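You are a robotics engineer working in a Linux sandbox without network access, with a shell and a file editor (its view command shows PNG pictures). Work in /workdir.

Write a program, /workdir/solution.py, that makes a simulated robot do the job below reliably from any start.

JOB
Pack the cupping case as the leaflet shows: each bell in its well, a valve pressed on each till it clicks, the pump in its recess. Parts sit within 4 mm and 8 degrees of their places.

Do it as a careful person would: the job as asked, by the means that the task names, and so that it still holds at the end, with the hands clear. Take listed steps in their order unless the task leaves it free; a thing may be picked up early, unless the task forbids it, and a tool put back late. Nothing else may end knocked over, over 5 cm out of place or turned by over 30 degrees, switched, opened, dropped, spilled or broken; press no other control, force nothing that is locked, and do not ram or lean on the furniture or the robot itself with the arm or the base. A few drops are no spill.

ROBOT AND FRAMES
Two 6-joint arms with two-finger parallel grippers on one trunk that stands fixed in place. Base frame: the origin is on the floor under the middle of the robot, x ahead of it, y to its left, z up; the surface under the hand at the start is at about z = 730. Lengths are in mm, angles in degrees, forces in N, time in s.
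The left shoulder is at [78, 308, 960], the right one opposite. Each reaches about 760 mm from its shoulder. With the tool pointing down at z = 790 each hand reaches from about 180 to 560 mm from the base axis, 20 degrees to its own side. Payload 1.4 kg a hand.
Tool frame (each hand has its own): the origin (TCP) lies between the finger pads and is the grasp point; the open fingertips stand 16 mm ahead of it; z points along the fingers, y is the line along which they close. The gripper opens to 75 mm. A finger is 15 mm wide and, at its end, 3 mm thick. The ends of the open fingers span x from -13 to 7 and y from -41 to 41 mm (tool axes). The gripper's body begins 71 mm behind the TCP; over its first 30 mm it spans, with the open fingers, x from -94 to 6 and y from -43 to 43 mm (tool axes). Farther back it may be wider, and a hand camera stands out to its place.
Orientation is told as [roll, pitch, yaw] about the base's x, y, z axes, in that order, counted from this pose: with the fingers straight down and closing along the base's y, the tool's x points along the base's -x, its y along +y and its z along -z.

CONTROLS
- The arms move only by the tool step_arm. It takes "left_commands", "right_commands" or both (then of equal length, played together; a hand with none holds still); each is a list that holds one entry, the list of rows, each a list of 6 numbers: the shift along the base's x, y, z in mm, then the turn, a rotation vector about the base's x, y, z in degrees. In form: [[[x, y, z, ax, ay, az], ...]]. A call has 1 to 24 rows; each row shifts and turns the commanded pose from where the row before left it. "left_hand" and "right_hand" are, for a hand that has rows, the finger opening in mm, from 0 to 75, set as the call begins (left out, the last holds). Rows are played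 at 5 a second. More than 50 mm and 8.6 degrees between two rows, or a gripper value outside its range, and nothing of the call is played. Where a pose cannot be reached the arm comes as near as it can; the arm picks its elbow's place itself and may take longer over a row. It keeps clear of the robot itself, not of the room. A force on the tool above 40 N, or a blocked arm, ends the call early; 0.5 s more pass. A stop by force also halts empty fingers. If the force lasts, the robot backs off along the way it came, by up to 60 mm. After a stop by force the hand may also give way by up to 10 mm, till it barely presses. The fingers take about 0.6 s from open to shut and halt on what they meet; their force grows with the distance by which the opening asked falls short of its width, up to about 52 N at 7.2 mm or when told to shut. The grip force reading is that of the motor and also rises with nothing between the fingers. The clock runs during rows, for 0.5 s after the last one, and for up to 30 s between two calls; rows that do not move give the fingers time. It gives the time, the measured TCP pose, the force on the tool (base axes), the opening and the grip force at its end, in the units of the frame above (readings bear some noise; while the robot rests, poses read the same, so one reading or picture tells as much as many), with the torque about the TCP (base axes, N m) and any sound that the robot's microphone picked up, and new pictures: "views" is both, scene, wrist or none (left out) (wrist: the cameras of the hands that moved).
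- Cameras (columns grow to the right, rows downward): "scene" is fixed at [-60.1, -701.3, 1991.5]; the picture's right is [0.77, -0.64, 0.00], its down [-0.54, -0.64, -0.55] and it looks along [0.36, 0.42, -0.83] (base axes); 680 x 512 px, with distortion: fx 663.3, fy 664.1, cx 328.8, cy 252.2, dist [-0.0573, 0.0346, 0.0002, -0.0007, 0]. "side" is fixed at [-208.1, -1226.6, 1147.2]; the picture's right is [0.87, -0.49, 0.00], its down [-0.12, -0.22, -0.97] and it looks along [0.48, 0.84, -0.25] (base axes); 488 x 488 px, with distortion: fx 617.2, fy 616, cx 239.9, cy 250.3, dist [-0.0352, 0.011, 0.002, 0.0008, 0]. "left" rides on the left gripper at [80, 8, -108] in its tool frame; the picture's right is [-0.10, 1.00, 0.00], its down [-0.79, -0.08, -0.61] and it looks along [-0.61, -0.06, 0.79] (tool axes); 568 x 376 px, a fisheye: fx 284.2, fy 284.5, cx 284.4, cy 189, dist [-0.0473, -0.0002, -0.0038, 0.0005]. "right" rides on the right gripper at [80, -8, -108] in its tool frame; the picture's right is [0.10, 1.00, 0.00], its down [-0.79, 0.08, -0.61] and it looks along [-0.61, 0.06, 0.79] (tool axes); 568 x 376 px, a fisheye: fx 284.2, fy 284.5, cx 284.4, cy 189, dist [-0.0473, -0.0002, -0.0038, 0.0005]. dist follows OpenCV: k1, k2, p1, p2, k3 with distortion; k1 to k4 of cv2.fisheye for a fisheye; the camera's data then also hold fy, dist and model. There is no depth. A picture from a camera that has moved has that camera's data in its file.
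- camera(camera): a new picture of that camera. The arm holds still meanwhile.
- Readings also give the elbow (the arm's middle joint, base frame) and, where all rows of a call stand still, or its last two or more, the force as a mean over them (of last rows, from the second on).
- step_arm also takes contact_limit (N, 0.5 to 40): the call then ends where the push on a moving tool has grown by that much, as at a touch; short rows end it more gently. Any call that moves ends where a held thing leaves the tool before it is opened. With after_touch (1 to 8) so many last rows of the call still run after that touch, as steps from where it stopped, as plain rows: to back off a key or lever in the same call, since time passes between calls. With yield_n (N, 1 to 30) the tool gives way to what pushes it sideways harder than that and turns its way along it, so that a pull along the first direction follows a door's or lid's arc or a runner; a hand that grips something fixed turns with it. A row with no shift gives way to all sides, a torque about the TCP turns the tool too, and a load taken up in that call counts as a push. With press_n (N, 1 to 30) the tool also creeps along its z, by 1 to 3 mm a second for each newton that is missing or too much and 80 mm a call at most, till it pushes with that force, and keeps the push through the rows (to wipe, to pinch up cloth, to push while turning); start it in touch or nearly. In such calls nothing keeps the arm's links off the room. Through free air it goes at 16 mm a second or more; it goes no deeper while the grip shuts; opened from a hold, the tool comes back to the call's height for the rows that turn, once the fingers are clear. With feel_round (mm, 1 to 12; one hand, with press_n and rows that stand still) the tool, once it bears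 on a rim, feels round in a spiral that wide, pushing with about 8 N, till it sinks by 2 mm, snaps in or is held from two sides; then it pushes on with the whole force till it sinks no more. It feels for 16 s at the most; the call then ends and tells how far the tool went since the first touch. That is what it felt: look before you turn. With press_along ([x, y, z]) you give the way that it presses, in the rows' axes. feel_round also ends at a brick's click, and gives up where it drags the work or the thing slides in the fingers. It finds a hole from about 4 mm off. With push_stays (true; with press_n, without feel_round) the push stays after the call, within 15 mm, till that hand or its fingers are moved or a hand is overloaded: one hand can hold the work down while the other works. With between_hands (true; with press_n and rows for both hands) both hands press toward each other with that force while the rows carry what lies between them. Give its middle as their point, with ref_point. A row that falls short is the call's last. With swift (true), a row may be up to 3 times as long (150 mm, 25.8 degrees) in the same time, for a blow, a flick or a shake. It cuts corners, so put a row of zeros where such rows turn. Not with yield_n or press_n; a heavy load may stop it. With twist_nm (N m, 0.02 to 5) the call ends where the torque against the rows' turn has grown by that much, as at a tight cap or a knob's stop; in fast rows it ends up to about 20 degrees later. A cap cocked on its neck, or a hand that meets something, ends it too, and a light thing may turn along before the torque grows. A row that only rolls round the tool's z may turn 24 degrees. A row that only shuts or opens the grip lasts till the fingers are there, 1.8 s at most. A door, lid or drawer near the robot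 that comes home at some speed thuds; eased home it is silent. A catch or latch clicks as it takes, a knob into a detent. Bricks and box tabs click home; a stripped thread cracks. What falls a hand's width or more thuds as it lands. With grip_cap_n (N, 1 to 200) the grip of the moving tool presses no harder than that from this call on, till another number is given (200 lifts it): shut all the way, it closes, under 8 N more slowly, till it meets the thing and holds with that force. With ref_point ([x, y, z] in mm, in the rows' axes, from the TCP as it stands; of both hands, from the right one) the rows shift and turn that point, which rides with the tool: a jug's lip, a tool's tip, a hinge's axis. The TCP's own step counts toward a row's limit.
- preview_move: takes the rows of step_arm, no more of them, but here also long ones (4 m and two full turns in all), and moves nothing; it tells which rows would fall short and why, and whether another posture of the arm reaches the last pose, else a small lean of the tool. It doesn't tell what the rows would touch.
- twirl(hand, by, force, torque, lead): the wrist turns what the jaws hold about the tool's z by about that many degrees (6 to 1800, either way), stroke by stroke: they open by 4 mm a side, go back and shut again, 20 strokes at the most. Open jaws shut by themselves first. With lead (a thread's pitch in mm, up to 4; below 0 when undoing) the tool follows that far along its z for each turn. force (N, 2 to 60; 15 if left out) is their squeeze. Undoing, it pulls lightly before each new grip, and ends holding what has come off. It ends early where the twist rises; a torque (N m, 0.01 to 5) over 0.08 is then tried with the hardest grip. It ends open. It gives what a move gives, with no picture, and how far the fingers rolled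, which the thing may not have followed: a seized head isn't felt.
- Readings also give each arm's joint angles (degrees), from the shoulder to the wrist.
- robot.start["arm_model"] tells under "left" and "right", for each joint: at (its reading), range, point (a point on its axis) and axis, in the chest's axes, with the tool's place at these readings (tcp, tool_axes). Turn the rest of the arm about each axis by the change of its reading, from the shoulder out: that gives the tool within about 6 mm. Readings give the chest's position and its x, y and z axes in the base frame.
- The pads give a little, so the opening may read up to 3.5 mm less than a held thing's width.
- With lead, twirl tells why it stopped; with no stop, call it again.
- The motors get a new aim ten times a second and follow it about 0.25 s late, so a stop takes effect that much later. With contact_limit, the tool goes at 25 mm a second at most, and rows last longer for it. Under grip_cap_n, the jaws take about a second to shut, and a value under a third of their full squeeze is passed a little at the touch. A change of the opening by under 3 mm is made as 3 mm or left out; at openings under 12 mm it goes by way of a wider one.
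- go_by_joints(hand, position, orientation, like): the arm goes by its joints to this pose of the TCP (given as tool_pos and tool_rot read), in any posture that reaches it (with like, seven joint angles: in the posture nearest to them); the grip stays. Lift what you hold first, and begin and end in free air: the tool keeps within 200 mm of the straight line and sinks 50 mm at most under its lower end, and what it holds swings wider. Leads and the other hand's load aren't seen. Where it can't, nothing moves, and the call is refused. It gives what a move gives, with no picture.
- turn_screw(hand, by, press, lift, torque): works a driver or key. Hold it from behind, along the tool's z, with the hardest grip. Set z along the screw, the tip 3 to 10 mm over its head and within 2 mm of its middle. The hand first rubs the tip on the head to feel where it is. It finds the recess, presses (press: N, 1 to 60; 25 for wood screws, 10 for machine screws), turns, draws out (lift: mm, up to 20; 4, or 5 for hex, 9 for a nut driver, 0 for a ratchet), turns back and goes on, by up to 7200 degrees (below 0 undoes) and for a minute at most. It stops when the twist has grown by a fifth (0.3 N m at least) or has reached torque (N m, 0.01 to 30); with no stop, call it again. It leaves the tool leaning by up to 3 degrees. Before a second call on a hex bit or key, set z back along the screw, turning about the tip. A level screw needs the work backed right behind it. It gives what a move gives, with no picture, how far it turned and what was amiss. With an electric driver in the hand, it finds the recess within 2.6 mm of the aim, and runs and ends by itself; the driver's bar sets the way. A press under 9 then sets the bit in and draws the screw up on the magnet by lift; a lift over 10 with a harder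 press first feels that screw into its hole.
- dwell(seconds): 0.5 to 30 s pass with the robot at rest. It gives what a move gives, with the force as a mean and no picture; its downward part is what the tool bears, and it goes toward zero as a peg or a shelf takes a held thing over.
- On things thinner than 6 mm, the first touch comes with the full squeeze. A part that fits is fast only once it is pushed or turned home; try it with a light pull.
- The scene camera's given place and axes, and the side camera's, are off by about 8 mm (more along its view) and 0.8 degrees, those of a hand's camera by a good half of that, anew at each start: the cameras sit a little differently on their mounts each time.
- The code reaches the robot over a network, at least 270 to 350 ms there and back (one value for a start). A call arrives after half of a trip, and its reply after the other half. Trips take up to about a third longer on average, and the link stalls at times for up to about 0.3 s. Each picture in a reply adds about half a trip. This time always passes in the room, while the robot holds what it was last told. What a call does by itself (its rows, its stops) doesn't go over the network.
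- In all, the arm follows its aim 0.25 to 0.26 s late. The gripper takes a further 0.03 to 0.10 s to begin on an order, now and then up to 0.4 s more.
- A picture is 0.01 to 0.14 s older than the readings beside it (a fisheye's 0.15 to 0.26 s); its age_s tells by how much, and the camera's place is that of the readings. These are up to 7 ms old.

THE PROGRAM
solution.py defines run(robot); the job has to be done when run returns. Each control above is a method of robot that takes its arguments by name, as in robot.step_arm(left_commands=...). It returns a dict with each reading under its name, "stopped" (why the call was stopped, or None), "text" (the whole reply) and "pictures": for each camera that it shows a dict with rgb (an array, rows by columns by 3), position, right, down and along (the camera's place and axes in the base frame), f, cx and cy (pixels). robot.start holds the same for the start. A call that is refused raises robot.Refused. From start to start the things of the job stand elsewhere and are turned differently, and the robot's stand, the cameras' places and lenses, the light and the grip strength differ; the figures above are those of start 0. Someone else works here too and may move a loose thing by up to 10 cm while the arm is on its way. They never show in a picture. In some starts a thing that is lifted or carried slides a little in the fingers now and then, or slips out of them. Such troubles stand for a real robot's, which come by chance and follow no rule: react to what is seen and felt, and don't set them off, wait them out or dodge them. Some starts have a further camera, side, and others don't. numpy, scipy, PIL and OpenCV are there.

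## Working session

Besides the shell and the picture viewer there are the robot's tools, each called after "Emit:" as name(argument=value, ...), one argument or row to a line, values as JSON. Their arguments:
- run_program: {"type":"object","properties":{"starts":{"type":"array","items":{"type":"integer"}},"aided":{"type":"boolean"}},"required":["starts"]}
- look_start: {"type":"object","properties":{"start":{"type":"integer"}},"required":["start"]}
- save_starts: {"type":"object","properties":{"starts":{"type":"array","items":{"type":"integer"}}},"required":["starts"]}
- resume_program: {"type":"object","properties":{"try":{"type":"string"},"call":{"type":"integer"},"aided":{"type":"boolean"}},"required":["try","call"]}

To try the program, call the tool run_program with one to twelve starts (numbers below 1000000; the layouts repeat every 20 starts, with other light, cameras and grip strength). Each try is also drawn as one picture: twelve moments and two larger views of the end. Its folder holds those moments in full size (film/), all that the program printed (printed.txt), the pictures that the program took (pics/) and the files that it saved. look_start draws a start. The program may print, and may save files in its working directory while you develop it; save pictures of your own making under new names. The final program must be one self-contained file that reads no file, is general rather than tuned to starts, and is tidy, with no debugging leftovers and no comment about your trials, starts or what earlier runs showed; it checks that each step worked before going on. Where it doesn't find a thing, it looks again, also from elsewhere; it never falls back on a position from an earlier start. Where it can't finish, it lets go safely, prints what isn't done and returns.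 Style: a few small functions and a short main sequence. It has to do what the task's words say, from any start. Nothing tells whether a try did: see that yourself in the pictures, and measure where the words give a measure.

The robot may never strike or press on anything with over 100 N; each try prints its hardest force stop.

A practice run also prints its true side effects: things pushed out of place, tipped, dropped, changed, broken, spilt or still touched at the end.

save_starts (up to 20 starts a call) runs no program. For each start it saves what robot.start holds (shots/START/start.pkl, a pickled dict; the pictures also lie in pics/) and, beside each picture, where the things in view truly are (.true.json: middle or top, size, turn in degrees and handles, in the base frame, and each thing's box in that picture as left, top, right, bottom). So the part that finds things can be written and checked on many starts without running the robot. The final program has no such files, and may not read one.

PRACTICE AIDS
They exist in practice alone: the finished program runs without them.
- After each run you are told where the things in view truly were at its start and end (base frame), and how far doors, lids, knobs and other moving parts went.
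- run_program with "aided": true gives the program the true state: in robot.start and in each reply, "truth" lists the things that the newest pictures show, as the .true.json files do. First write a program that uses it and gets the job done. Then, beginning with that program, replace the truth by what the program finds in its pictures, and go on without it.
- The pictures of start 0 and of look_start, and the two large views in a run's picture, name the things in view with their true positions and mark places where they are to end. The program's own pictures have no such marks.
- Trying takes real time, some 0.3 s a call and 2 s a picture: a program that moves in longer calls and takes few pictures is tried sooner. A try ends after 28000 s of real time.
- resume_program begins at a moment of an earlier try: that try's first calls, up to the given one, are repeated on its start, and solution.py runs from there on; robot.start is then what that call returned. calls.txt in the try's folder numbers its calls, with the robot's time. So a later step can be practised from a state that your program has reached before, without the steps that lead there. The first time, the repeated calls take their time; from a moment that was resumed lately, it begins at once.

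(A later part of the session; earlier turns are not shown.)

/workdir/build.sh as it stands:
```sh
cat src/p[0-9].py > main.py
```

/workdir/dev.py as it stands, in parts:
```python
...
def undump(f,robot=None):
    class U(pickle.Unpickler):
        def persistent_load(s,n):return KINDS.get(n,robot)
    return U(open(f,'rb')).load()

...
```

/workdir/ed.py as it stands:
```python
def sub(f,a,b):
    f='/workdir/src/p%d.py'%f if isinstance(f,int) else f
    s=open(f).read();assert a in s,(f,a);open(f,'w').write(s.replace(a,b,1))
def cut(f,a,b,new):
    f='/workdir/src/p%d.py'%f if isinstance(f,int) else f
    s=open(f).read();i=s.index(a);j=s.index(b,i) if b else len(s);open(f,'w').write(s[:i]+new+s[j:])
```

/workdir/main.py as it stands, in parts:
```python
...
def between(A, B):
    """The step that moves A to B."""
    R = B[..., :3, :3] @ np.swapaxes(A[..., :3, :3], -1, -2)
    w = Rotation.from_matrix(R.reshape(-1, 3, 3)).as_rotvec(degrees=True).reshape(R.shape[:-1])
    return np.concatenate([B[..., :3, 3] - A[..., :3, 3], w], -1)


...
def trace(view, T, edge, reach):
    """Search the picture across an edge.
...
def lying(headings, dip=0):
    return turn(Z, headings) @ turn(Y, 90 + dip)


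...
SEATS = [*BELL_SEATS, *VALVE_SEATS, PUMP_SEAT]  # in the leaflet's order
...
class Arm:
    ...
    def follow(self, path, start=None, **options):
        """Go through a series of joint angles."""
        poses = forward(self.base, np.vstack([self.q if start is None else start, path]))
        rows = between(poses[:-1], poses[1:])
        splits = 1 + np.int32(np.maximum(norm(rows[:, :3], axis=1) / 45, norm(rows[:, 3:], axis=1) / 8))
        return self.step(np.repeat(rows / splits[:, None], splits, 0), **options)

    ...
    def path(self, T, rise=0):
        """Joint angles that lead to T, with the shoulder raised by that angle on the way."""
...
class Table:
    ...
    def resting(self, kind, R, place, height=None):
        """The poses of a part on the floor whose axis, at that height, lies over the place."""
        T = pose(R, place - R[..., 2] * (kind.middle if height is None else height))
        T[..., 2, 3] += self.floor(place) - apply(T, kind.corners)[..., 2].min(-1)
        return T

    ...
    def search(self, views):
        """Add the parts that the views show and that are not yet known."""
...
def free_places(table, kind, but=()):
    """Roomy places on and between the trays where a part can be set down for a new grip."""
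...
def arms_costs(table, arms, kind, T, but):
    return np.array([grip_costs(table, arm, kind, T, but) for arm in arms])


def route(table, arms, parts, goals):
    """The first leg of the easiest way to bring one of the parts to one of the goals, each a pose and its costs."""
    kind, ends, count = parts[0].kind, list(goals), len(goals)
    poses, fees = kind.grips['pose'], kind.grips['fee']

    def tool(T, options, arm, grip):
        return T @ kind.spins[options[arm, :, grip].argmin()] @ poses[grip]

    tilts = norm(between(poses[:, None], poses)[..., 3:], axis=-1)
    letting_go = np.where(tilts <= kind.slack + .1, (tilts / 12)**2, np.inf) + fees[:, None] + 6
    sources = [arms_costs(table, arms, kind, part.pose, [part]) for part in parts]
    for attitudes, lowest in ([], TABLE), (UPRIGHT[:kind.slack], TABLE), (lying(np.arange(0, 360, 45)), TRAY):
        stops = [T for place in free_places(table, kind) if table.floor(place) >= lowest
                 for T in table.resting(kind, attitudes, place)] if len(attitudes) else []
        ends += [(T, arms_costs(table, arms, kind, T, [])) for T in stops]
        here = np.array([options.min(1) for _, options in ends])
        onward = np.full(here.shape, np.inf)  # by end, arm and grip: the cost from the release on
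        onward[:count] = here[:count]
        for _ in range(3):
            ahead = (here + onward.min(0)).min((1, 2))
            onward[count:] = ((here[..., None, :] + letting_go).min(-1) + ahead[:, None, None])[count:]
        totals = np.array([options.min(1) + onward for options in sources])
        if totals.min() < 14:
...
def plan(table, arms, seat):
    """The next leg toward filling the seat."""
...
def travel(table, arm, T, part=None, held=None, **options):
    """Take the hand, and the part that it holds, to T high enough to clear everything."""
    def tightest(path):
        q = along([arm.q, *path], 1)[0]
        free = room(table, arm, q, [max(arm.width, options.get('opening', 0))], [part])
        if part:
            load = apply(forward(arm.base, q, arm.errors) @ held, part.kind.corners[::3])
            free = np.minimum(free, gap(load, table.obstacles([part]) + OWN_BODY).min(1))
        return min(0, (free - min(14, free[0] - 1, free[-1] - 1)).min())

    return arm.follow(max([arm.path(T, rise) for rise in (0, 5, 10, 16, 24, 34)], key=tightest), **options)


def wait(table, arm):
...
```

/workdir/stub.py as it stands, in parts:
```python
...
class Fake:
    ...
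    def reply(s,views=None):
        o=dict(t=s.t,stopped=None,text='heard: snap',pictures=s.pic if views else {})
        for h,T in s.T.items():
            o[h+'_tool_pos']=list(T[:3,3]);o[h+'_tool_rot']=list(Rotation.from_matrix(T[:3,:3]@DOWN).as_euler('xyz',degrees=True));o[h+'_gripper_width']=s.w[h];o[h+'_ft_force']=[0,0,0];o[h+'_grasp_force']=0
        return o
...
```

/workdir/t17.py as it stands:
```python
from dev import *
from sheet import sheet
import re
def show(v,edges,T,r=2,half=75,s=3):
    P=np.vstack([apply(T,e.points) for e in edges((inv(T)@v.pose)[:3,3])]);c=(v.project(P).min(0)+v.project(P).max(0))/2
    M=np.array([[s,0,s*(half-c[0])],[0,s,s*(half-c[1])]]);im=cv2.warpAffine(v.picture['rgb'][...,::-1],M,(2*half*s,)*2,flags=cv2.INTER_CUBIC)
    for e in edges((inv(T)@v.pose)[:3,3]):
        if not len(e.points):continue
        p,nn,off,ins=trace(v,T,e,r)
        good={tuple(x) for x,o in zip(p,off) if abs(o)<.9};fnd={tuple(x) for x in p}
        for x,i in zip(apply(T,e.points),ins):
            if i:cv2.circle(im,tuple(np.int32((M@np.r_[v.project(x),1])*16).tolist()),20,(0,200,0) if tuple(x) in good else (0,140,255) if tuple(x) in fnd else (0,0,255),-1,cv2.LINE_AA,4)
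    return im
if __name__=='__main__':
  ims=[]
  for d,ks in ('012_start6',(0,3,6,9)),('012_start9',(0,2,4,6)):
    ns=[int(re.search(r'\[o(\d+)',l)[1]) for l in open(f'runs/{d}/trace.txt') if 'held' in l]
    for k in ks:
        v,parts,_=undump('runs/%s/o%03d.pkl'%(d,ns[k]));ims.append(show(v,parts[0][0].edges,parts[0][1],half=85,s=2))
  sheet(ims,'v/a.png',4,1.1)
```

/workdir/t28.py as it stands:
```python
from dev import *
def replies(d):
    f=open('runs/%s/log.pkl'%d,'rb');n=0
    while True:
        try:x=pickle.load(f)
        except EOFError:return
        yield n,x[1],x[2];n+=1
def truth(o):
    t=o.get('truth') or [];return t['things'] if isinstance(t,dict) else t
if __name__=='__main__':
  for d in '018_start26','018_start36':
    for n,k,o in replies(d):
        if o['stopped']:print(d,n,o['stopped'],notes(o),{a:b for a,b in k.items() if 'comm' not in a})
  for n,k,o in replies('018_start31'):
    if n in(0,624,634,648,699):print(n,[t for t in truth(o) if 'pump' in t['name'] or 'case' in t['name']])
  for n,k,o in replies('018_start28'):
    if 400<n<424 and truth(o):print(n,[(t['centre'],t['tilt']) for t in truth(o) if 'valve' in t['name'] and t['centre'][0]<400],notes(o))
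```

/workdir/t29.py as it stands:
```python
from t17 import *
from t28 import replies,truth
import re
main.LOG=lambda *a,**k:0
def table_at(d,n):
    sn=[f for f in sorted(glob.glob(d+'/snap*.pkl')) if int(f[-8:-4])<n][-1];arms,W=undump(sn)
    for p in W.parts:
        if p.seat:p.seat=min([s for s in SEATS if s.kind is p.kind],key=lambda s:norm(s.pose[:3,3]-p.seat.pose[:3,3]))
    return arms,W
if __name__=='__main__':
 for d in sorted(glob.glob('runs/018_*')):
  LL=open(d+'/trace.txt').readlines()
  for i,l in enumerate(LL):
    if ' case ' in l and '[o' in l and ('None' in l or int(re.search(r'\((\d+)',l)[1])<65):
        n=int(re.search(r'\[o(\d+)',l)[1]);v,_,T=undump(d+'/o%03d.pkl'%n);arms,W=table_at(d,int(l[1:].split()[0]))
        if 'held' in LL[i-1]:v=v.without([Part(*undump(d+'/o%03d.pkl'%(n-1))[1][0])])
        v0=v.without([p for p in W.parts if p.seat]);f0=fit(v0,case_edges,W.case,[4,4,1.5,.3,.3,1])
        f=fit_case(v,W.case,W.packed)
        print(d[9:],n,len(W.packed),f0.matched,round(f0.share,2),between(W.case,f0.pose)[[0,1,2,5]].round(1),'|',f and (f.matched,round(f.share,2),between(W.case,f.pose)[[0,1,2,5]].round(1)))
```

View /workdir/v/a.png

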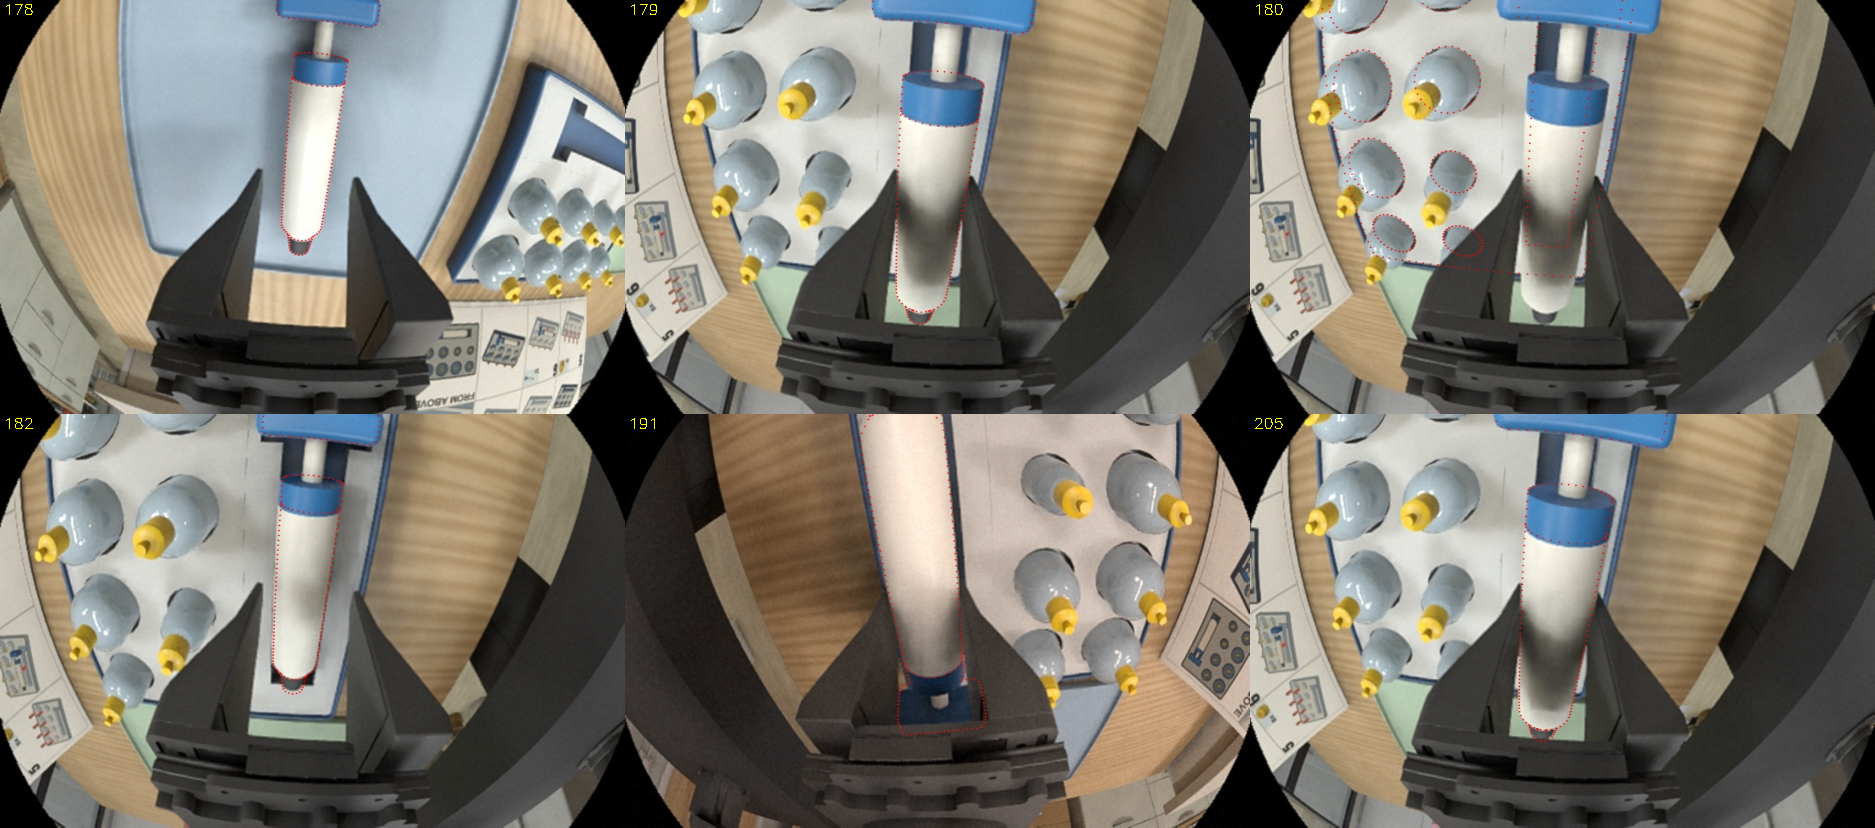

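```bash
cd /workdir && cat > t47.py <<'E'
from t29 import *
B=[]
for d in sorted(glob.glob('runs/018_*')+glob.glob('runs/02[0-9]_*')):
    L=open(d+'/trace.txt').readlines();k=None
    for i,l in enumerate(L):
        m=re.search(r' pick (.*?) (left|right) ',l)
        if m:k=m[1]
        if 'BLOCKED' in l and k!='valve':print('   ',d[5:],k,l.strip())
        if 'entered' in l and k!='valve':
            j=i+1;lows=[]
            while ' low ' in L[j]:lows.append(L[j]);j+=1
            f=lambda x:(float(re.search(r'\[(.*?)\] ([\d.]+)',x)[1].split()[2]),float(re.search(r'\[(.*?)\] ([\d.]+)',x)[2]))
            if k=='pump':print(d[5:],l.split()[0],'entry',f(L[i-1]),'final',[f(x) for x in lows[-1:]],[x.split('packed')[1][:9] for x in L[j:j+2] if 'packed' in x])
            else:B.append(f(lows[-1])[0])
print(np.percentile(B,[0,25,50,75,90,97,100]))
E
python3 t47.py
```

```text
018_start22 #849 entry (0.2, 1.13) final [(0.8, 2.83)] [' 61 0.82 ']
    018_start25 large bell #120   BLOCKED (0, 0) 5.47
018_start25 #638 entry (0.3, 1.18) final [(0.4, 0.36)] [' 35 0.8 [']
    018_start26 large bell #120   BLOCKED (0, 0) 6.47
    018_start26 large bell #132   BLOCKED (0, 0) 6.29
    018_start26 large bell #144   BLOCKED (-1.2, 0) 7.01
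    018_start26 large bell #156   BLOCKED (1.2, 0) 7.8
    018_start26 large bell #168   BLOCKED (0, 1.2) 7.09
    018_start26 large bell #179   BLOCKED (0, -1.2) 8.03
018_start26 #850 entry (0.3, 1.85) final [(0.8, 8.79)] [' 45 0.85 ']
018_start28 #1167 entry (-2.6, 2.59) final [(0.9, 7.13)] [' 59 0.62 ']
018_start30 #822 entry (-1.5, 1.71) final [(2.0, 8.45)] [' 59 0.61 ']
018_start31 #642 entry (1.3, 8.58) final [(2.1, 8.35)] [' 46 0.59 ']
018_start36 #902 entry (-0.0, 1.44) final [(1.0, 4.97)] [' 74 0.86 ']
020_start40 #693 entry (-0.2, 2.87) final [(0.1, 6.08)] [' 57 0.89 ']
020_start43 #777 entry (-0.1, 0.0) final [(3.2, 10.9)] [' 41 0.8 [']
020_start44 #685 entry (-2.4, 0.79) final [(0.7, 2.7)] [' 58 0.89 ']
020_start47 #753 entry (-0.3, 1.4) final [(0.0, 0.02)] [' 60 0.91 ']
020_start49 #664 entry (0.8, 0.0) final [(0.9, 8.86)] [' 55 0.87 ']
020_start51 #651 entry (1.2, 8.18) final [(3.7, 11.43)] [' 24 0.49 ']
020_start51 #729 entry (-0.3, 2.3) final [(2.7, 8.63)] [' 39 0.63 ']
    020_start52 small bell #287   BLOCKED (0, 0) 4.7
020_start52 #1226 entry (0.8, 0.98) final [(1.5, 9.5)] [' 55 0.62 ']
    020_start53 pump #812   BLOCKED (0, 0) 5.77
020_start53 #823 entry (-0.3, 3.15) final [(3.4, 13.9)] [' 34 0.71 ']
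020_start55 #628 entry (0.6, 9.77) final [(3.6, 11.73)] [' 43 0.54 ']
020_start57 #690 entry (-0.5, 0.71) final [(0.6, 0.57)] [' 55 0.83 ']
020_start58 #902 entry (-0.4, 1.48) final [(0.8, 8.82)] [' 56 0.86 ']
021_start41 #907 entry (-0.3, 0.0) final [(3.3, 9.66)] [' 52 0.88 ']
021_start52 #1215 entry (0.7, 0.82) final [(0.6, 0.63)] [' 52 0.57 ']
    021_start54 medium bell #200   BLOCKED (0, 0) 5.45
021_start54 #834 entry (0.7, 3.76) final [(3.3, 11.1)] [' 25 0.37 ']
    021_start54 pump #913   BLOCKED (0, 0) 4.72
021_start54 #924 entry (-0.6, 5.41) final [(3.5, 11.31)] [' 39 0.48 ']
021_start54 #1003 entry (2.5, 9.31) final [(5.9, 12.9)] [' 59 0.89 ']
    021_start59 large bell #101   BLOCKED (0, 0) 5.99
    021_start59 large bell #114   BLOCKED (0, 0) 6.03
021_start65 #695 entry (0.2, 1.97) final [(1.0, 3.0)] [' 56 0.9 [']
021_start73 #737 entry (-0.9, 3.12) final [(3.2, 14.55)] [' 33 0.73 ']
021_start74 #688 entry (0.3, 2.53) final [(0.6, 0.63)] [' 58 0.89 ']
021_start78 #800 entry (0.4, 2.84) final [(1.0, 6.96)] [' 46 0.85 ']
[-1.5 -0.1  0.4  0.8  0.9  1.   1.5]
```

```bash
cd /workdir && python3 - <<'E'
from ed import *
sub(6,'''    kind, ends, count = parts[0].kind, list(goals), len(goals)
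''','''    kind, ends, count = parts[0].kind, list(goals), len(goals)
    gone = parts if len(parts) == 1 else []  # a lone part may be set down where it lay
''')
sub(6,'free_places(table, kind) if','free_places(table, kind, gone) if')
sub(6,'arms_costs(table, arms, kind, T, [])) for T in stops]','arms_costs(table, arms, kind, T, gone)) for T in stops]')
sub(8,'''high enough to clear everything."""''','''high enough to clear everything; True if it got there."""''')
sub(8,'''    return arm.follow(max([arm.path(T, rise) for rise in (0, 5, 10, 16, 24, 34)], key=tightest), **options)
''','''    arm.follow(max([arm.path(T, rise) for rise in (0, 5, 10, 16, 24, 34)], key=tightest), **options)
    return not arm.reply['stopped'] and norm(between(arm.tool, T)[:3]) < 35
''')
E
sh build.sh; cat t26.py; cat > t48.py <<'E'
from t29 import *
# whole-job dry run of the planner from the first map of every stored try
for d in sys.argv[1:]:
    arms,W=undump(sorted(glob.glob(d+'/snap*.pkl'))[0]);W.failures=[];out=[];t0=time.time()
    try:
        for seat in SEATS:
            s=''
            for k in range(8):
                leg=plan(W,arms,seat);s+='%s%d'%('' if leg.part.kind is seat.kind else '*',leg.cost)+'>'*(not leg.final)
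                if leg.final:leg.part.pose,leg.part.seat=W.case@seat.pose,seat;break
                ax=leg.end[:3,2];leg.part.pose=W.resting(leg.part.kind,np.eye(3) if ax[2]>.7 else lying(np.degrees(np.arctan2(ax[1],ax[0]))),leg.end[:3,3],0)
            else:s+='LOOP'
            out.append(s)
    except Mishap as e:out.append('!!! '+str(e))
    print(d[5:],' '.join(out),flush=True)
E
L=$(ls -d runs/018_* runs/020_* runs/021_*); A=$(echo "$L" | awk 'NR%2'); B=$(echo "$L" | awk 'NR%2==0'); (timeout 570 python3 t48.py $A > a.txt 2>&1 & timeout 570 python3 t48.py $B > b.txt 2>&1; wait); sort a.txt b.txt
```

```text
from t6 import *
def load(s):
    f=sorted(glob.glob(f'runs/01[5-9]_start{s}/snap*.pkl')+glob.glob(f'runs/02?_start{s}/snap0054.pkl'))
    arms,W=undump(f[0] if f else f'runs/009_start{s}/setup.pkl')[:2];W.failures=[]
    for p in W.parts:p.seat=None
    return arms,W
for s in sys.argv[1:]:
    L=[];main.LOG=lambda *a,**k:L.append(a[1:3])
    t0=time.time();o=dry(*load(s));print(s,round(time.time()-t0),o,[(int(a),int(b)) for a,b in L if b],flush=True)
018_start22 1 1 1 6 3 2 12 6 11>0 14>1 15>1 14>0 20>6 20>3 20>13>2 27>15>3 23
018_start25 3 5 9 2 3 4 1 1 13 9 6 17>6 20>14>3 20>14>1 20>13>1 21>14>3 1
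018_start26 1 1 3 0 0 1 0 1 12 17>6 18>6 14>1 14>1 18>12>1 17>0 17>11>0 6
018_start28 6 14>6 13>5 5 4 8 1 4 26>13 27>13 24>9 29>10 26>17>6 23>16>3 27>17>5 29>18>6 4
018_start29 1 1 1 3 0 0 1 0 0 11>0 12>0 17>2 17>11>0 20>11>0 26>14>3 27>1 2
018_start30 4 5 10 3 3 6 0 1 20 20>9 18>6 18>6 16>3 18>1 22>1 26>15>3 2
018_start31 3 3 8 4 1 2 0 1 18 20>8 17>6 18>6 15>3 14>1 15>0 18>12>1 3
018_start36 1 3 6 0 1 3 0 1 16>3 18>6 19>6 18>2 19>4 19>13>1 21>12>0 25>12>1 2
020_start40 3 4 10>2 4 5 13 1 3 19>6 19>6 16>3 22>9 16>1 18>11>0 23>15>3 28>3 1
020_start43 4 7 10 3 3 4 1 2 22>9 27>13 28>13 26>18>6 25>17>6 27>17>6 23>2 26>15>3 7
020_start44 3 4 9>2 4 6 6>0 1 5 6 14>3 17>3 24>9 15>1 17>11>0 21>4 20>1 1
020_start47 2 2 7>1 3 3 9 1 3 6 14>3 15>1 24>9 17>11>0 17>11>0 21>14>3 63>12>1 1
020_start49 1 1 1 3 0 0 1 0 0 11>0 12>0 16>2 17>11>0 20>11>0 27>14>3 31>12>1 2
020_start51 3 3 8 4 1 2 0 1 18 19>8 17>6 18>6 15>3 14>1 15>0 18>12>1 3
020_start52 0 0 2 0 0 0 0 0 9 17>6 14>2 19>11>0 18>11>0 20>11>0 26>10>0 26>11>0 3
020_start53 3 5 8 3 1 3 0 1 18>6 21>9 22 18>6 21>3 22>7 19>13>1 24>14>2 15
020_start54 1 5 6 0 1 4 0 2 1 0 13>1 17>1 20>11>0 21>11>0 26>11>0 *0>18>0 0
020_start55 0 1 2 0 0 2 0 1 9 7>0 16>3 13>0 15>1 22>6 18>11>0 35>11>0 4
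020_start57 2 1 5 3 0 1 1 0 11>0 12>0 13>0 14>0 14>0 14>0 14>1 17>11>0 0
020_start58 0 0 !!! no large bell was found
021_start41 4 11>2 13>3 4 6 11 1 3 19>6 22>5 21>15>3 26>19 21>13>1 19>12>0 25>5 23>15>3 1
021_start52 0 0 2 0 0 0 0 0 9 17>6 14>2 19>11>0 17>2 20>11>0 25>10>0 26>11>0 3
021_start54 1 5 6 0 1 4 0 2 1 0 12>1 18>1 21>11>0 22>11>0 27>11>0 *0>19>0 0
021_start59 6 11 16>5 4 4 8 1 3 25>18 26>18 26>18 30>21>9 29>17>6 30>16>4 41>15>3 48>17>6 11>4
021_start65 3 5 9 2 3 4 1 1 13 9 6 19>6 20>14>3 20>14>1 20>13>1 21>14>3 1
021_start73 3 5 8 3 1 3 0 1 18>6 22>9 26>13 21>6 22>15>4 25>7 20>1 25>14>2 15
021_start74 1 5 6 0 1 4 0 2 1 0 12>1 19>1 22>10>0 22>10>0 26>11>0 *0>17>0 0
021_start78 0 0 2 0 0 0 0 0 12 17>1 17>3 19>13>1 18>11>0 19>1 19>11>0 20>11>0 7
```

```bash
cd /workdir && cat build.sh && ls && wc -l src/* && grep -n "# DEV" src/*.py
```

```text
cat src/p[0-9].py > main.py
__pycache__
a.txt
an1.pkl
an1.py
an2.py
an3.py
an4.py
an5.py
an6.pkl
an6.py
an7.py
b.txt
build.sh
dev.py
downs.pkl
ed.py
kin.py
main.py
main_old.py
mount.pkl
off.py
ov.py
pics
plot.py
pumps.pkl
rows.pkl
runs
s1.py
s10.py
s2.py
s3.py
s4.py
s5.py
s6.py
s7.py
s8.py
s9.py
sheet.py
shots
sol_dev.py
solution.py
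src
src_c3
src_c4
src_c5
start0
stub.py
t1.py
t10.py
t11.py
t12.py
t13.py
t14.py
t15.py
t16.py
t17.py
t18.py
t19.py
t2.py
t20.py
t21.py
t22.py
t23.py
t24.py
t25.py
t26.py
t27.py
t28.py
t29.py
t3.py
t30.py
t31.py
t32.py
t33.py
t34.py
t35.py
t36.py
t37.py
t38.py
t39.py
t4.py
t40.py
t41.py
t42.py
t43.py
t44.py
t45.py
t46.py
t47.py
t48.py
t5.py
t6.py
t7.py
t8.py
t9.py
v
vis.py
  155 src/p1.py
  244 src/p2.py
  192 src/p3.py
  133 src/p4.py
  241 src/p5.py
  131 src/p6.py
   80 src/p7.py
  202 src/p8.py
 1378 total
src/p4.py:102:            LOG('      low', -miss, pushed, arm=self)  # DEV
src/p4.py:111:            LOG('      press', force, between(start, self.tool)[:5], arm=self)  # DEV
src/p4.py:117:        LOG('      eased', between(start, self.tool)[:5], arm=self)  # DEV
src/p5.py:133:        LOG('map', self.case[:2, 3], len(self.packed), [self.missing(k) for k in (*BELLS.values(), VALVE, PUMP)])  # DEV
src/p5.py:219:        LOG('  case', found and (found.matched, round(found.share, 2)), found and between(self.case, found.pose), view=view, case=found.pose if found else self.case)  # DEV
src/p5.py:232:        LOG('  packed', found.matched, round(found.share, 2), between(T, found.pose)[:3], view=view, parts=[(part.kind, found.pose)])  # DEV
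src/p5.py:240:        LOG('  sits', part.kind.name, len(turns), turns and np.median(turns, 0))  # DEV
src/p6.py:106:    LOG('plan', kind.grips['width'][grip], fees[grip], totals.min())  # DEV
src/p8.py:53:    LOG('pick', part.kind.name, arm.side, round(leg.cost), leg.final, part.middle, found.matched, round(found.share, 2), change[[0, 1, 2, 5]], view=view, parts=[(part.kind, found.pose)])  # DEV
src/p8.py:62:    LOG('  shut', arm.width, between(T, arm.tool), arm=arm)  # DEV
src/p8.py:83:    LOG('  held', found.matched, round(found.share, 2), between(held, inv(view.tool) @ found.pose)[[0, 2, 4]], 'slid', slid.matched, round(slid.share, 2), between(held, inv(view.tool) @ slid.pose)[[0, 2, 4]], view=view, parts=[(kind, found.pose)], arm=leg.arm)  # DEV
src/p8.py:97:    LOG('  down', T[:3, 2], apply(T, kind.corners)[:, 2].min() - table.floor(place), arm=arm)  # DEV
src/p8.py:127:        LOG('  entered' if short < 3.5 else '  BLOCKED', aside, short)  # DEV
src/p8.py:184:            snap(arms, table)  # DEV
src/p8.py:201:            LOG('MISHAP', trouble)  # DEV
```

```bash
cd /workdir && sh build.sh && sed -n 1,480p main.py
```

```text
"""Pack the cupping case: the bells by size, then a valve on each bell, then the pump.

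The hand cameras first measure each arm's errors against the case and map the table. Every part is
then looked at again just before it is gripped, in the fingers, and after it has been put down.
Lengths are in mm, angles in degrees, forces in N; poses are 4 x 4 matrices in the base frame.
"""
from collections import namedtuple
from copy import copy
from dataclasses import dataclass
from functools import cached_property

import cv2
import numpy as np
from numpy.linalg import inv, norm
from scipy.ndimage import gaussian_filter, gaussian_filter1d, map_coordinates, maximum_filter
from scipy.optimize import least_squares
from scipy.spatial import ConvexHull
from scipy.spatial.transform import Rotation

X, Y, Z = np.eye(3)
TABLE, TRAY, FOAM = 730., 734., 754.  # heights of the table, a tray's floor and the case's foam
WELL_DEPTH, RECESS_DEPTH = 19., 12.


class Mishap(Exception):
    """Something is not as it was thought to be; the table has to be looked over again."""


def expect(condition, trouble):
    if not condition:
        raise Mishap(trouble)


# ---------------------------------------------------------------- poses

def turn(axis, angle=1.):
    """Rotation matrices for the rotation vectors axis * angle."""
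    v = np.asarray(axis, float) * np.asarray(angle, float)[..., None]
    return Rotation.from_rotvec(v.reshape(-1, 3), degrees=True).as_matrix().reshape(v.shape + (3,))


def pose(R=np.eye(3), p=(0, 0, 0)):
    T = np.zeros(np.broadcast_shapes(np.shape(R)[:-2], np.shape(p)[:-1]) + (4, 4))
    T[..., :3, :3], T[..., :3, 3], T[..., 3, 3] = R, p, 1
    return T


def apply(T, points):
    return np.asarray(points, float) @ np.swapaxes(T[..., :3, :3], -1, -2) + T[..., None, :3, 3]


def moved(T, step):
    """T shifted by step[:3] and, if given, turned about its origin by step[3:], in base axes."""
    step = np.asarray(step, float)
    R = turn(step[..., 3:]) if step.shape[-1] > 3 else np.eye(3)
    return pose(R @ T[..., :3, :3], T[..., :3, 3] + step[..., :3])


def between(A, B):
    """The step that moves A to B."""
    R = B[..., :3, :3] @ np.swapaxes(A[..., :3, :3], -1, -2)
    w = Rotation.from_matrix(R.reshape(-1, 3, 3)).as_rotvec(degrees=True).reshape(R.shape[:-1])
    return np.concatenate([B[..., :3, 3] - A[..., :3, 3], w], -1)


def level(T, z):
    """An upright pose at that height with the place and heading of T."""
    return pose(turn(Z, np.degrees(np.arctan2(T[1, 0], T[0, 0]))), [*T[:2, 3], z])


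def unit(v):
    return v / (norm(v, axis=-1, keepdims=True) + 1e-12)


def grid(*ranges):
    """All combinations of the ranges, one array for each."""
    return [g.ravel() for g in np.meshgrid(*ranges, indexing='ij')]


def ring(radius, z, n=32):
    return turn(Z, np.arange(n) * 360 / n) @ [radius, 0, z]


def along(corners, spacing):
    """Evenly spaced points on a polyline, and its direction at each."""
    corners = np.asarray(corners, float)
    legs = np.diff(corners, axis=0)
    ends = np.cumsum(norm(legs, axis=1))
    count = max(1, round(ends[-1] / spacing))
    at = (np.arange(count) + .5) * ends[-1] / count
    leg = np.searchsorted(ends, at)
    return corners[leg + 1] - unit(legs[leg]) * (ends[leg] - at)[:, None], unit(legs[leg])


# ---------------------------------------------------------------- the arm's geometry

DOWN = np.diag([-1., 1., -1.])  # the tool's axes with the fingers straight down
LINKS = np.array([[0, 0, 0], [20, 0, 0], [0, 0, 264], [245, 0, 60], [0, 0, -74], [0, 0, 0],
                  [-44, 0, -166.3]])
JOINT_AXES = np.array([Z, Y, Y, Y, X, Z, 0 * Z])
JOINT_LOW = np.array([-100, -60, -57, -178, -80, -118])
JOINT_HIGH = np.array([100, 118, 85, -2, 80, 118])
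# Likely size of an arm's errors, link by link: shift, turn, then the joint's sag and play.
ERROR_SIZE = np.array([[1.5, 1.5, 1.5, .4, .4, 1, 0, .2], [.7, .5, .7, .15, 3, .15, .15, .05],
                       [.7, .5, .7, .15, 3, .15, .3, .05], [.7, .5, .7, .15, 3, .15, .4, .07],
                       [.5, .5, .7, 2, .15, .15, .4, .07], [.5, .5, .5, .15, .15, 2, 0, .05],
                       [1, .5, 1, .15, .15, .1, 0, 0]])
NO_ERRORS = np.zeros_like(ERROR_SIZE)


def forward(base, q, errors=NO_ERRORS, play=np.zeros(6)):
    """The tool's pose at joint angles q; play is the way each joint turned last."""
    q = np.array(q, float)
    lean = np.radians(np.cumsum(q[..., 1:4], -1))
    q[..., 1:4] += errors[1:4, 6] * np.stack(
        [7 * np.sin(lean[..., 0]), 5 * np.cos(lean[..., 1]), -2 * np.sin(lean[..., 2])], -1)
    q += errors[:6, 7] * play
    T = pose(p=base)
    for k, link in enumerate(LINKS):
        R = turn(JOINT_AXES[k], q[..., k]) if k < 6 else DOWN
        T = T @ pose(turn(errors[k, 3:6]) @ R, link + errors[k, :3])
    return T


def inverse(base, T):
    """Joint angles for the tool poses T; the elbow is straight where they are too far."""
    M = T[..., :3, :3] @ DOWN
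    wrist = T[..., :3, 3] - M @ LINKS[6] - base
    heading = np.arctan2(wrist[..., 1], wrist[..., 0])
    M = turn(Z, -np.degrees(heading)) @ M
    pitch = np.arctan2(M[..., 0, 2], M[..., 2, 2])
    out = norm(wrist[..., :2], axis=-1) - LINKS[1, 0] - LINKS[4, 2] * np.sin(pitch)
    up = wrist[..., 2] - LINKS[4, 2] * np.cos(pitch)
    upper, fore = norm(LINKS[2:4], axis=1)
    bend = np.arccos(np.clip((out**2 + up**2 - upper**2 - fore**2) / (2 * upper * fore), -1, 1))
    shoulder = np.arctan2(out, up) - np.arctan2(fore * np.sin(bend), upper + fore * np.cos(bend))
    elbow = bend - np.arctan2(LINKS[3, 0], LINKS[3, 2])
    return np.degrees(np.stack([heading, shoulder, elbow, pitch - shoulder - elbow,
                                -np.arcsin(np.clip(M[..., 1, 2], -1, 1)),
                                np.arctan2(M[..., 1, 0], M[..., 1, 1])], -1))


def aim(p, heading=0., lean=0., roll=0.):
    """Tool pose at p whose fingers lean from straight down toward the heading."""
    return pose(turn(Z, heading) @ turn(-Y, lean) @ turn(X, roll) @ DOWN, p)


# Silhouette of a finger as the hand camera sees it; y counts from the pad's face.
FINGER = np.array([[-50, 2, -34], [-8.2, -.25, 13.6], [4.3, .45, 16.6], [5, 2.7, 15.4],
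                   [4.7, 7.6, -11], [4.9, 24.9, -53]])


def both_fingers(points, width):
    side = np.asarray(points, float) + [0, width / 2, 0]
    return side, side[::-1] * [1, -1, 1]


# ---------------------------------------------------------------- pictures

# Hues under white light, as the logarithms of red / green and blue / green.
PALETTE = {'wood': (.16, -.24), 'green': (-.09, -.14), 'sky': (-.1, .12), 'white': (.02, -.02),
           'glass': (-.06, .02), 'yellow': (.15, -.9), 'pink': (.28, 0), 'navy': (-.22, .25),
           'azure': (-.5, .38)}


class View:
    """A hand camera's picture with the arm's state when it was taken."""

    def __init__(self, arm, picture):
        self.arm, self.picture = arm, picture
        self.q, self.play, self.width = arm.q, arm.play, arm.width
        self.settle()

    def settle(self):
        """Work out the camera's pose from what is now known of the arm."""
        self.tool = forward(self.arm.base, self.q, self.arm.errors, self.play)
        self.pose = self.tool @ self.arm.mount
        for cached in 'clear', 'maps', 'hues':
            self.__dict__.pop(cached, None)

    def project(self, points):
        camera = self.picture
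        p = (points - self.pose[:3, 3]) @ self.pose[:3, :3]
        r = np.hypot(p[..., 0], p[..., 1]) + 1e-9
        angle = np.arctan2(r, p[..., 2])
        bent = angle * np.polyval([*camera['dist'][::-1], 1], np.minimum(angle, 1.3)**2) / r
        return p[..., :2] * bent[..., None] * [camera['f'], camera['fy']] + [camera['cx'], camera['cy']]

    @cached_property
    def clear(self):
        """The pixels that show the room, not the gripper or the lens's rim."""
        camera = self.picture
        rows, columns = np.indices(camera['rgb'].shape[:2])
        hidden = np.uint8(np.hypot(columns - camera['cx'], rows - camera['cy']) > .99 * camera['f'])
        root = [[5, 26, -58], [5, 26, -130], [5, -self.width / 2, -130], [5, -self.width / 2, -56],
                [-70, 2, -56]]
        for finger in both_fingers(np.vstack([FINGER, root, FINGER[:1]]), self.width):
            outline = self.project(apply(self.tool, along(finger, 2)[0]))
            cv2.fillPoly(hidden, [np.int32(outline.round())], 1)
        return cv2.dilate(hidden, np.ones((3, 3))) == 0

    @cached_property
    def maps(self):
        """Brightness and white-balanced hues; not a number where the room is hidden."""
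        rgb = np.where(self.clear[..., None], self.picture['rgb'] / self.arm.white, np.nan)
        r, g, b = np.moveaxis(np.float32(rgb), 2, 0)
        return {'light': (r + g + b) / 450, 'blue': (b - (r + g) / 2) / 50, 'yellow': (.4 * g - b) / 100}

    @cached_property
    def hues(self):
        """The place in the palette of each pixel's hue, counted from 1; 0 where the room is hidden."""
        logs = np.log(cv2.GaussianBlur(self.picture['rgb'], (3, 3), 0) / self.arm.white + 12)
        hues = np.float32(logs[..., [0, 2]] - logs[..., [1]])
        return (1 + np.argmin([((hues - hue)**2).sum(2) for hue in np.float32([*PALETTE.values()])], 0)) * self.clear

    def without(self, parts):
        """This view with the parts blotted out."""
        hidden = np.zeros(self.clear.shape, np.uint8)
        for part in parts:
            for piece in part.kind.pieces:
                pixels = self.project(apply(part.pose, piece.corners))
                if np.ptp(pixels, axis=0).max() < len(hidden):
                    cv2.fillConvexPoly(hidden, cv2.convexHull(np.int32(pixels.round())), 1)
        view = copy(self)
        view.maps = {name: np.where(hidden, np.nan, image) for name, image in self.maps.items()}
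        return view


def hues_at(views, points):
    """For each view, the hue in which it shows each point; 0 if it has no good sight of it."""
    return np.array([map_coordinates(view.hues, np.moveaxis(view.project(points), -1, 0)[::-1], order=0)
                     * (norm(points - view.pose[:3, 3], axis=-1) < 480) for view in views])


def votes(hues, *names):
    """The share of the views that show each point in one of the named hues."""
    return np.isin(hues, [1 + list(PALETTE).index(name) for name in names]).sum(0) / ((hues > 0).sum(0) + .3)


def sample(image, pixels):
    return map_coordinates(image, [pixels[..., 1], pixels[..., 0]], order=1, cval=np.nan)


# A stretch of a thing's outline: points and their directions, in the thing's frame. Left of it,
# as the camera sees it, the named map is higher (sign 1) or lower (-1).
Edge = namedtuple('Edge', 'points directions map sign')
EDGE_SHIFT = {'light': .23, 'blue': 0, 'yellow': -.4}  # blur moves an edge toward its dark side, in pixels


def trace(view, T, edge, reach):
    """Search the picture across an edge.

    Returns the points whose edge was found, their pixels' normals and offsets, and which
    points were in sight.
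    """
    points = apply(T, edge.points)
    pixels = view.project(points)
    tangent = unit(view.project(apply(T, edge.points + .3 * edge.directions)) - pixels)
    normals = tangent[:, ::-1] * [1, -1]
    steps = np.arange(-reach - 2, reach + 2.1, .5)
    profile = sample(view.maps[edge.map], pixels[:, None] + normals[:, None] * steps[:, None])
    slope = 2 * edge.sign * gaussian_filter1d(profile, 1.5, order=1, truncate=2.5)
    in_sight = np.isfinite(slope[:, len(steps) // 2])
    slope = np.nan_to_num(slope)
    best = 3 + (slope * (1 - .5 * (steps / (reach + 2))**2))[:, 3:-3].argmax(1)
    rows = np.arange(len(best))
    best += slope[rows[:, None], best[:, None] + [-1, 0, 1]].argmax(1) - 1
    before, peak, after = slope[rows[:, None], best[:, None] + [-1, 0, 1]].T
    found = in_sight & (peak > .05) & (peak >= np.maximum(before, after)) & (before * after > 0)
    offsets = steps[best] + .25 * (before - after) / np.minimum(before - 2 * peak + after, -1e-9)
    offsets += edge.sign * EDGE_SHIFT[edge.map]
    return points[found], normals[found], offsets[found], in_sight


class Fit(namedtuple('Fit', 'pose spread matched in_sight')):
    """A fitted pose, its covariance, and how many points of the edges in sight were matched."""

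    @property
    def share(self):
        return self.matched / max(self.in_sight, 1)

    @property
    def score(self):
        return 3 * self.matched - self.in_sight


def fit(view, edges, T, sigma, reaches=(8, 5, 3, 2), spin=0):
    """Refine a thing's pose until edges(eye) lies on the edges in the picture.

    sigma is how far the pose may be off, for the six parts of a step, or their covariance;
    spin is how much farther the thing may be turned about its own axis.
    """
    spin = spin * np.r_[0, 0, 0, T[:3, 2]]
    prior = inv((np.diag(np.square(sigma)) if np.ndim(sigma) == 1 else sigma) + np.outer(spin, spin))
    start, nudges = T, .01 * np.eye(6)
    for reach in reaches:
        traces = [trace(view, T, edge, reach) for edge in edges((inv(T) @ view.pose)[:3, 3])]
        points, normals, offsets, in_sight = map(np.concatenate, zip(*traces))
        shifts = view.project(apply(moved(T, nudges) @ inv(T), points)) - view.project(points)
        slopes, step = 100 * (shifts * normals).sum(2).T, np.zeros(6)
        for scale in np.geomspace(reach, max(.5, reach / 5), 6):
            weights = .5 / scale**2 / (1 + ((offsets - slopes @ step) / scale)**2)**1.5
            spread = inv(slopes.T * weights @ slopes + prior)
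            step = spread @ (slopes.T * weights @ offsets + prior @ between(T, start))
        T = moved(T, step)
    return Fit(T, spread, int((abs(offsets - slopes @ step) < .9).sum()), int(in_sight.sum()))


# ---------------------------------------------------------------- the case

WELLS = [(size, np.array([x, y, 0.])) for size, x, y in [
    ('large', -35, 72), ('large', 35, 72), ('large', 105, 72), ('medium', -105, 72),
    ('medium', 35, 2), ('medium', 105, 2), ('small', -105, 2), ('small', -35, 2)]]
RADII = {'large': 27, 'medium': 22, 'small': 17}  # of the bells' lips
RECESS = np.array([[x, y - 72, 0] for x, y in [
    (-102.1, -17.5), (76.1, -17.5), (76.1, -29.5), (100.5, -29.5), (100.5, 29.5), (76.1, 29.5),
    (76.1, 17.5), (-102.1, 17.5), (-102.1, -17.5)]])
BORDER = np.array([[-1, -1, 0], [1, -1, 0], [1, 1, 0], [-1, 1, 0], [-1, -1, 0]]) * [140.7, 108.2, 0]
CASE_SIZE = np.array([290, 225])
FOAM_BLOCKS = [(0, 29, (290, 167)), (0, -101, (290, 23)), (-123.5, 0, (43, 225)), (123, 0, (44, 225))]


def case_edges(eye):
    """The rims of the wells and of the recess and the foam's border, with the foam on their right."""
    rims = [(centre + ring(RADII[size] + 1.15, 0), np.cross(Z, ring(1, 0))) for size, centre in WELLS]
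    border, directions = along(BORDER[::-1], 8)
    behind_wall = ((eye - border) * np.cross(Z, directions)).sum(1) > 0
    lines = *rims, along(RECESS, 6), (border + 1.5 * np.outer(behind_wall, Z), directions)
    return [Edge(*map(np.vstack, zip(*lines)), 'light', -1)]


def fit_case(view, T, packed=(), rough=False):
    """The pose of the case, with parts in the packed seats, as this picture shows it; or None."""
    stages = [([15, 15, 15, 3, 3, 4], (14, 11, 8)), ([15, 15, 15, 3, 3, 4], (6, 4, 2.5, 2))]
    for sigma, reaches in stages if rough else [([3, 3, 1.5, .3, .3, .7], (8, 5, 3, 2))]:
        found = fit(view.without([Part(seat.kind, T @ seat.pose) for seat in packed]), case_edges, T,
                    sigma, reaches)
        T = found.pose
    return found if found.matched > (70 if rough else 10) and found.share > (.7 if rough else .6) else None


def search_case(view, packed=()):
    """Look for the case all over a picture, by its edges as they would look from above."""
    cell, half = 4, 46
    xs, ys = np.arange(60, 820, cell), np.arange(-520, 520, cell)
    ground = np.stack(np.meshgrid(xs, ys, [FOAM], indexing='ij'), -1)[:, :, 0]
    slopes = np.nan_to_num(np.dstack(np.gradient(sample(view.maps['light'], view.project(ground)))))
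    slopes = cv2.GaussianBlur(np.float32(slopes / (norm(slopes, axis=2)[..., None] + .1)), (0, 0), 1)
    edge, guesses = case_edges(Z)[0], []
    for heading in range(0, 360, 4):
        R = turn(Z, heading)
        template = np.zeros((2 * half + 1, 2 * half + 1, 2), np.float32)
        i, j = np.int32(np.round(edge.points @ R.T / cell))[:, :2].T + half
        np.add.at(template, (i, j), (np.cross(edge.directions, Z) @ R.T)[:, :2])
        _, score, _, (j, i) = cv2.minMaxLoc(cv2.matchTemplate(slopes, template, cv2.TM_CCORR))
        guesses.append((score, pose(R, ground[i + half, j + half])))
    fits = [fit_case(view, T, packed, rough=True) for _, T in sorted(guesses, key=lambda g: -g[0])[:6]]
    return max(filter(None, fits), key=lambda found: found.score, default=None)


# ---------------------------------------------------------------- calibration

def find_mount(arm, views):
    """Find where the camera sits on the hand from the open fingers' silhouettes."""
    brightest = np.max([view.picture['rgb'] for view in views], 0)
    view = View(arm, dict(views[-1].picture, rgb=brightest))
    view.maps = {'light': np.minimum(brightest.mean(2), 130) / 150}
    edges = [Edge(*along(finger, 3), 'light', 1) for finger in both_fingers(FINGER, arm.width)]
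    to_camera = [Edge(apply(inv(arm.mount), edge.points), edge.directions @ arm.mount[:3, :3],
                      *edge[2:]) for edge in edges]
    found = fit(view, lambda eye: to_camera, view.pose, [4, 4, 4, .3, .3, .3],
                (24, 20, 16, 10, 6, 4, 2.5, 2))
    expect(found.share > .6, f'the {arm.side} camera does not show its fingers')
    arm.mount = inv(view.tool) @ view.pose @ inv(found.pose) @ view.pose


def calibrate(arms, sightings):
    """Fit the arms' errors so that all sightings agree on one level case; returns its pose."""
    first = level(sightings[0][1].pose, FOAM)
    noise = np.diag([.5, .5, .5, .1, .1, .1])**2
    groups = [[np.array(column) for column in zip(*[
        (view.q, view.play, inv(view.tool) @ found.pose, inv(np.linalg.cholesky(found.spread + noise)))
        for view, found in sightings if view.arm is arm])] for arm in arms]

    def unpack(x):
        return moved(first, [x[0], x[1], 0, 0, 0, x[2]]), x[3:].reshape(-1, *ERROR_SIZE.shape) * ERROR_SIZE

    def misfit(x):
        case, errors = unpack(x)
        gaps = [weights @ between(case, forward(arm.base, q, error, play) @ seen)[..., None]
                for arm, error, (q, play, seen, weights) in zip(arms, errors, groups)]
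        return np.concatenate([x[3:], *[gap.ravel() for gap in gaps]])

    x = least_squares(misfit, np.zeros(3 + len(arms) * ERROR_SIZE.size), loss='soft_l1', f_scale=3,
                      diff_step=1e-4, ftol=1e-3).x
    case, errors = unpack(x)
    for arm, error in zip(arms, errors):
        arm.errors = error
    return case


# ---------------------------------------------------------------- the parts' shapes

class Piece:
    """A convex piece of a part; the named map is higher (sign 1) or lower (-1) on it than beside it."""

    def __init__(self, corners, map, sign):
        hull = ConvexHull(corners)
        self.corners, self.faces = corners[hull.vertices], np.unique(hull.equations.round(5), axis=0)
        self.looks = map, sign

    def outline(self, eye, spacing):
        ahead = unit(-eye)
        right = unit(np.cross(ahead, [.31, .17, .05]))
        rays = self.corners - eye
        order = ConvexHull(rays @ np.c_[np.cross(ahead, right), right] / (rays @ ahead)[:, None]).vertices
        return along(self.corners[np.r_[order, order[0]]], spacing)

    def pierced(self, points, eye):
        """Whether the line of sight through each point meets the piece at all, and before the point."""
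        rates = (eye - points) @ self.faces[:, :3].T + 1e-9
        crossings = -(points @ self.faces[:, :3].T + self.faces[:, 3] + .1) / rates
        enters = np.where(rates < 0, crossings, -np.inf).max(1)
        leaves = np.where(rates > 0, crossings, np.inf).min(1)
        return enters < leaves, np.maximum(enters, 0) < leaves


def lathe(*profile):
    """Points on a body of revolution about z, from (radius, height) pairs."""
    return np.vstack([ring(radius, z) for radius, z in profile])


def silhouette(pieces, eye, spacing):
    """The edges of the pieces that the eye can see."""
    edges = []
    for piece in pieces:
        points, directions = piece.outline(eye, spacing)
        shown = np.ones(len(points), bool)
        for other in pieces:
            if other is not piece:
                overlaps, hides = other.pierced(points, eye)
                shown &= ~(overlaps if other.looks == piece.looks else hides)
        edges.append(Edge(points[shown], directions[shown], *piece.looks))
    return edges


def band(radius, z, sign, eye):
    """The side that faces the eye of a dark band's upper (sign 1) or lower (-1) edge."""
    outward = ring(1, 0, int(4 * radius))
    points = outward * radius + z * Z
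    facing = (unit(eye - points) * outward).sum(1) > .25
    return Edge(points[facing], np.cross(Z, outward[facing]), 'light', sign)


# A box with rounded edges: half its size without the rounding, and the rounding's radius.
Block = namedtuple('Block', 'pose half radius')


def rod(low, high, radius):
    return Block(pose(p=Z * (low + high) / 2), Z * (high - low) / 2, radius)


def grips(height, depth, leans, width, headings=0, skews=0, fee=0):
    """Ways to hold a part whose fingertips reach depth beyond the point of its axis at that height.

    Each has the tool's pose, the part's width there, and a fee if it is too loose to seat the part.
    """
    leans, headings, skews = grid(leans, headings, skews)
    ways = np.zeros(len(leans), [('pose', float, (4, 4)), ('width', float), ('fee', float)])
    ways['pose'] = pose(turn(X, skews), height * Z) @ aim(0 * Z, headings, leans) @ pose(p=[1, 0, depth - 16.5])
    ways['width'], ways['fee'] = width, fee
    return ways


def lying(headings, dip=0):
    return turn(Z, headings) @ turn(Y, 90 + dip)


UPRIGHT = np.eye(3)[None]
VALVE_RESTS = np.vstack([UPRIGHT, *[lying(np.arange(0, 360, 30), dip) for dip in (0, 31)]])  # the last on its knob
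```

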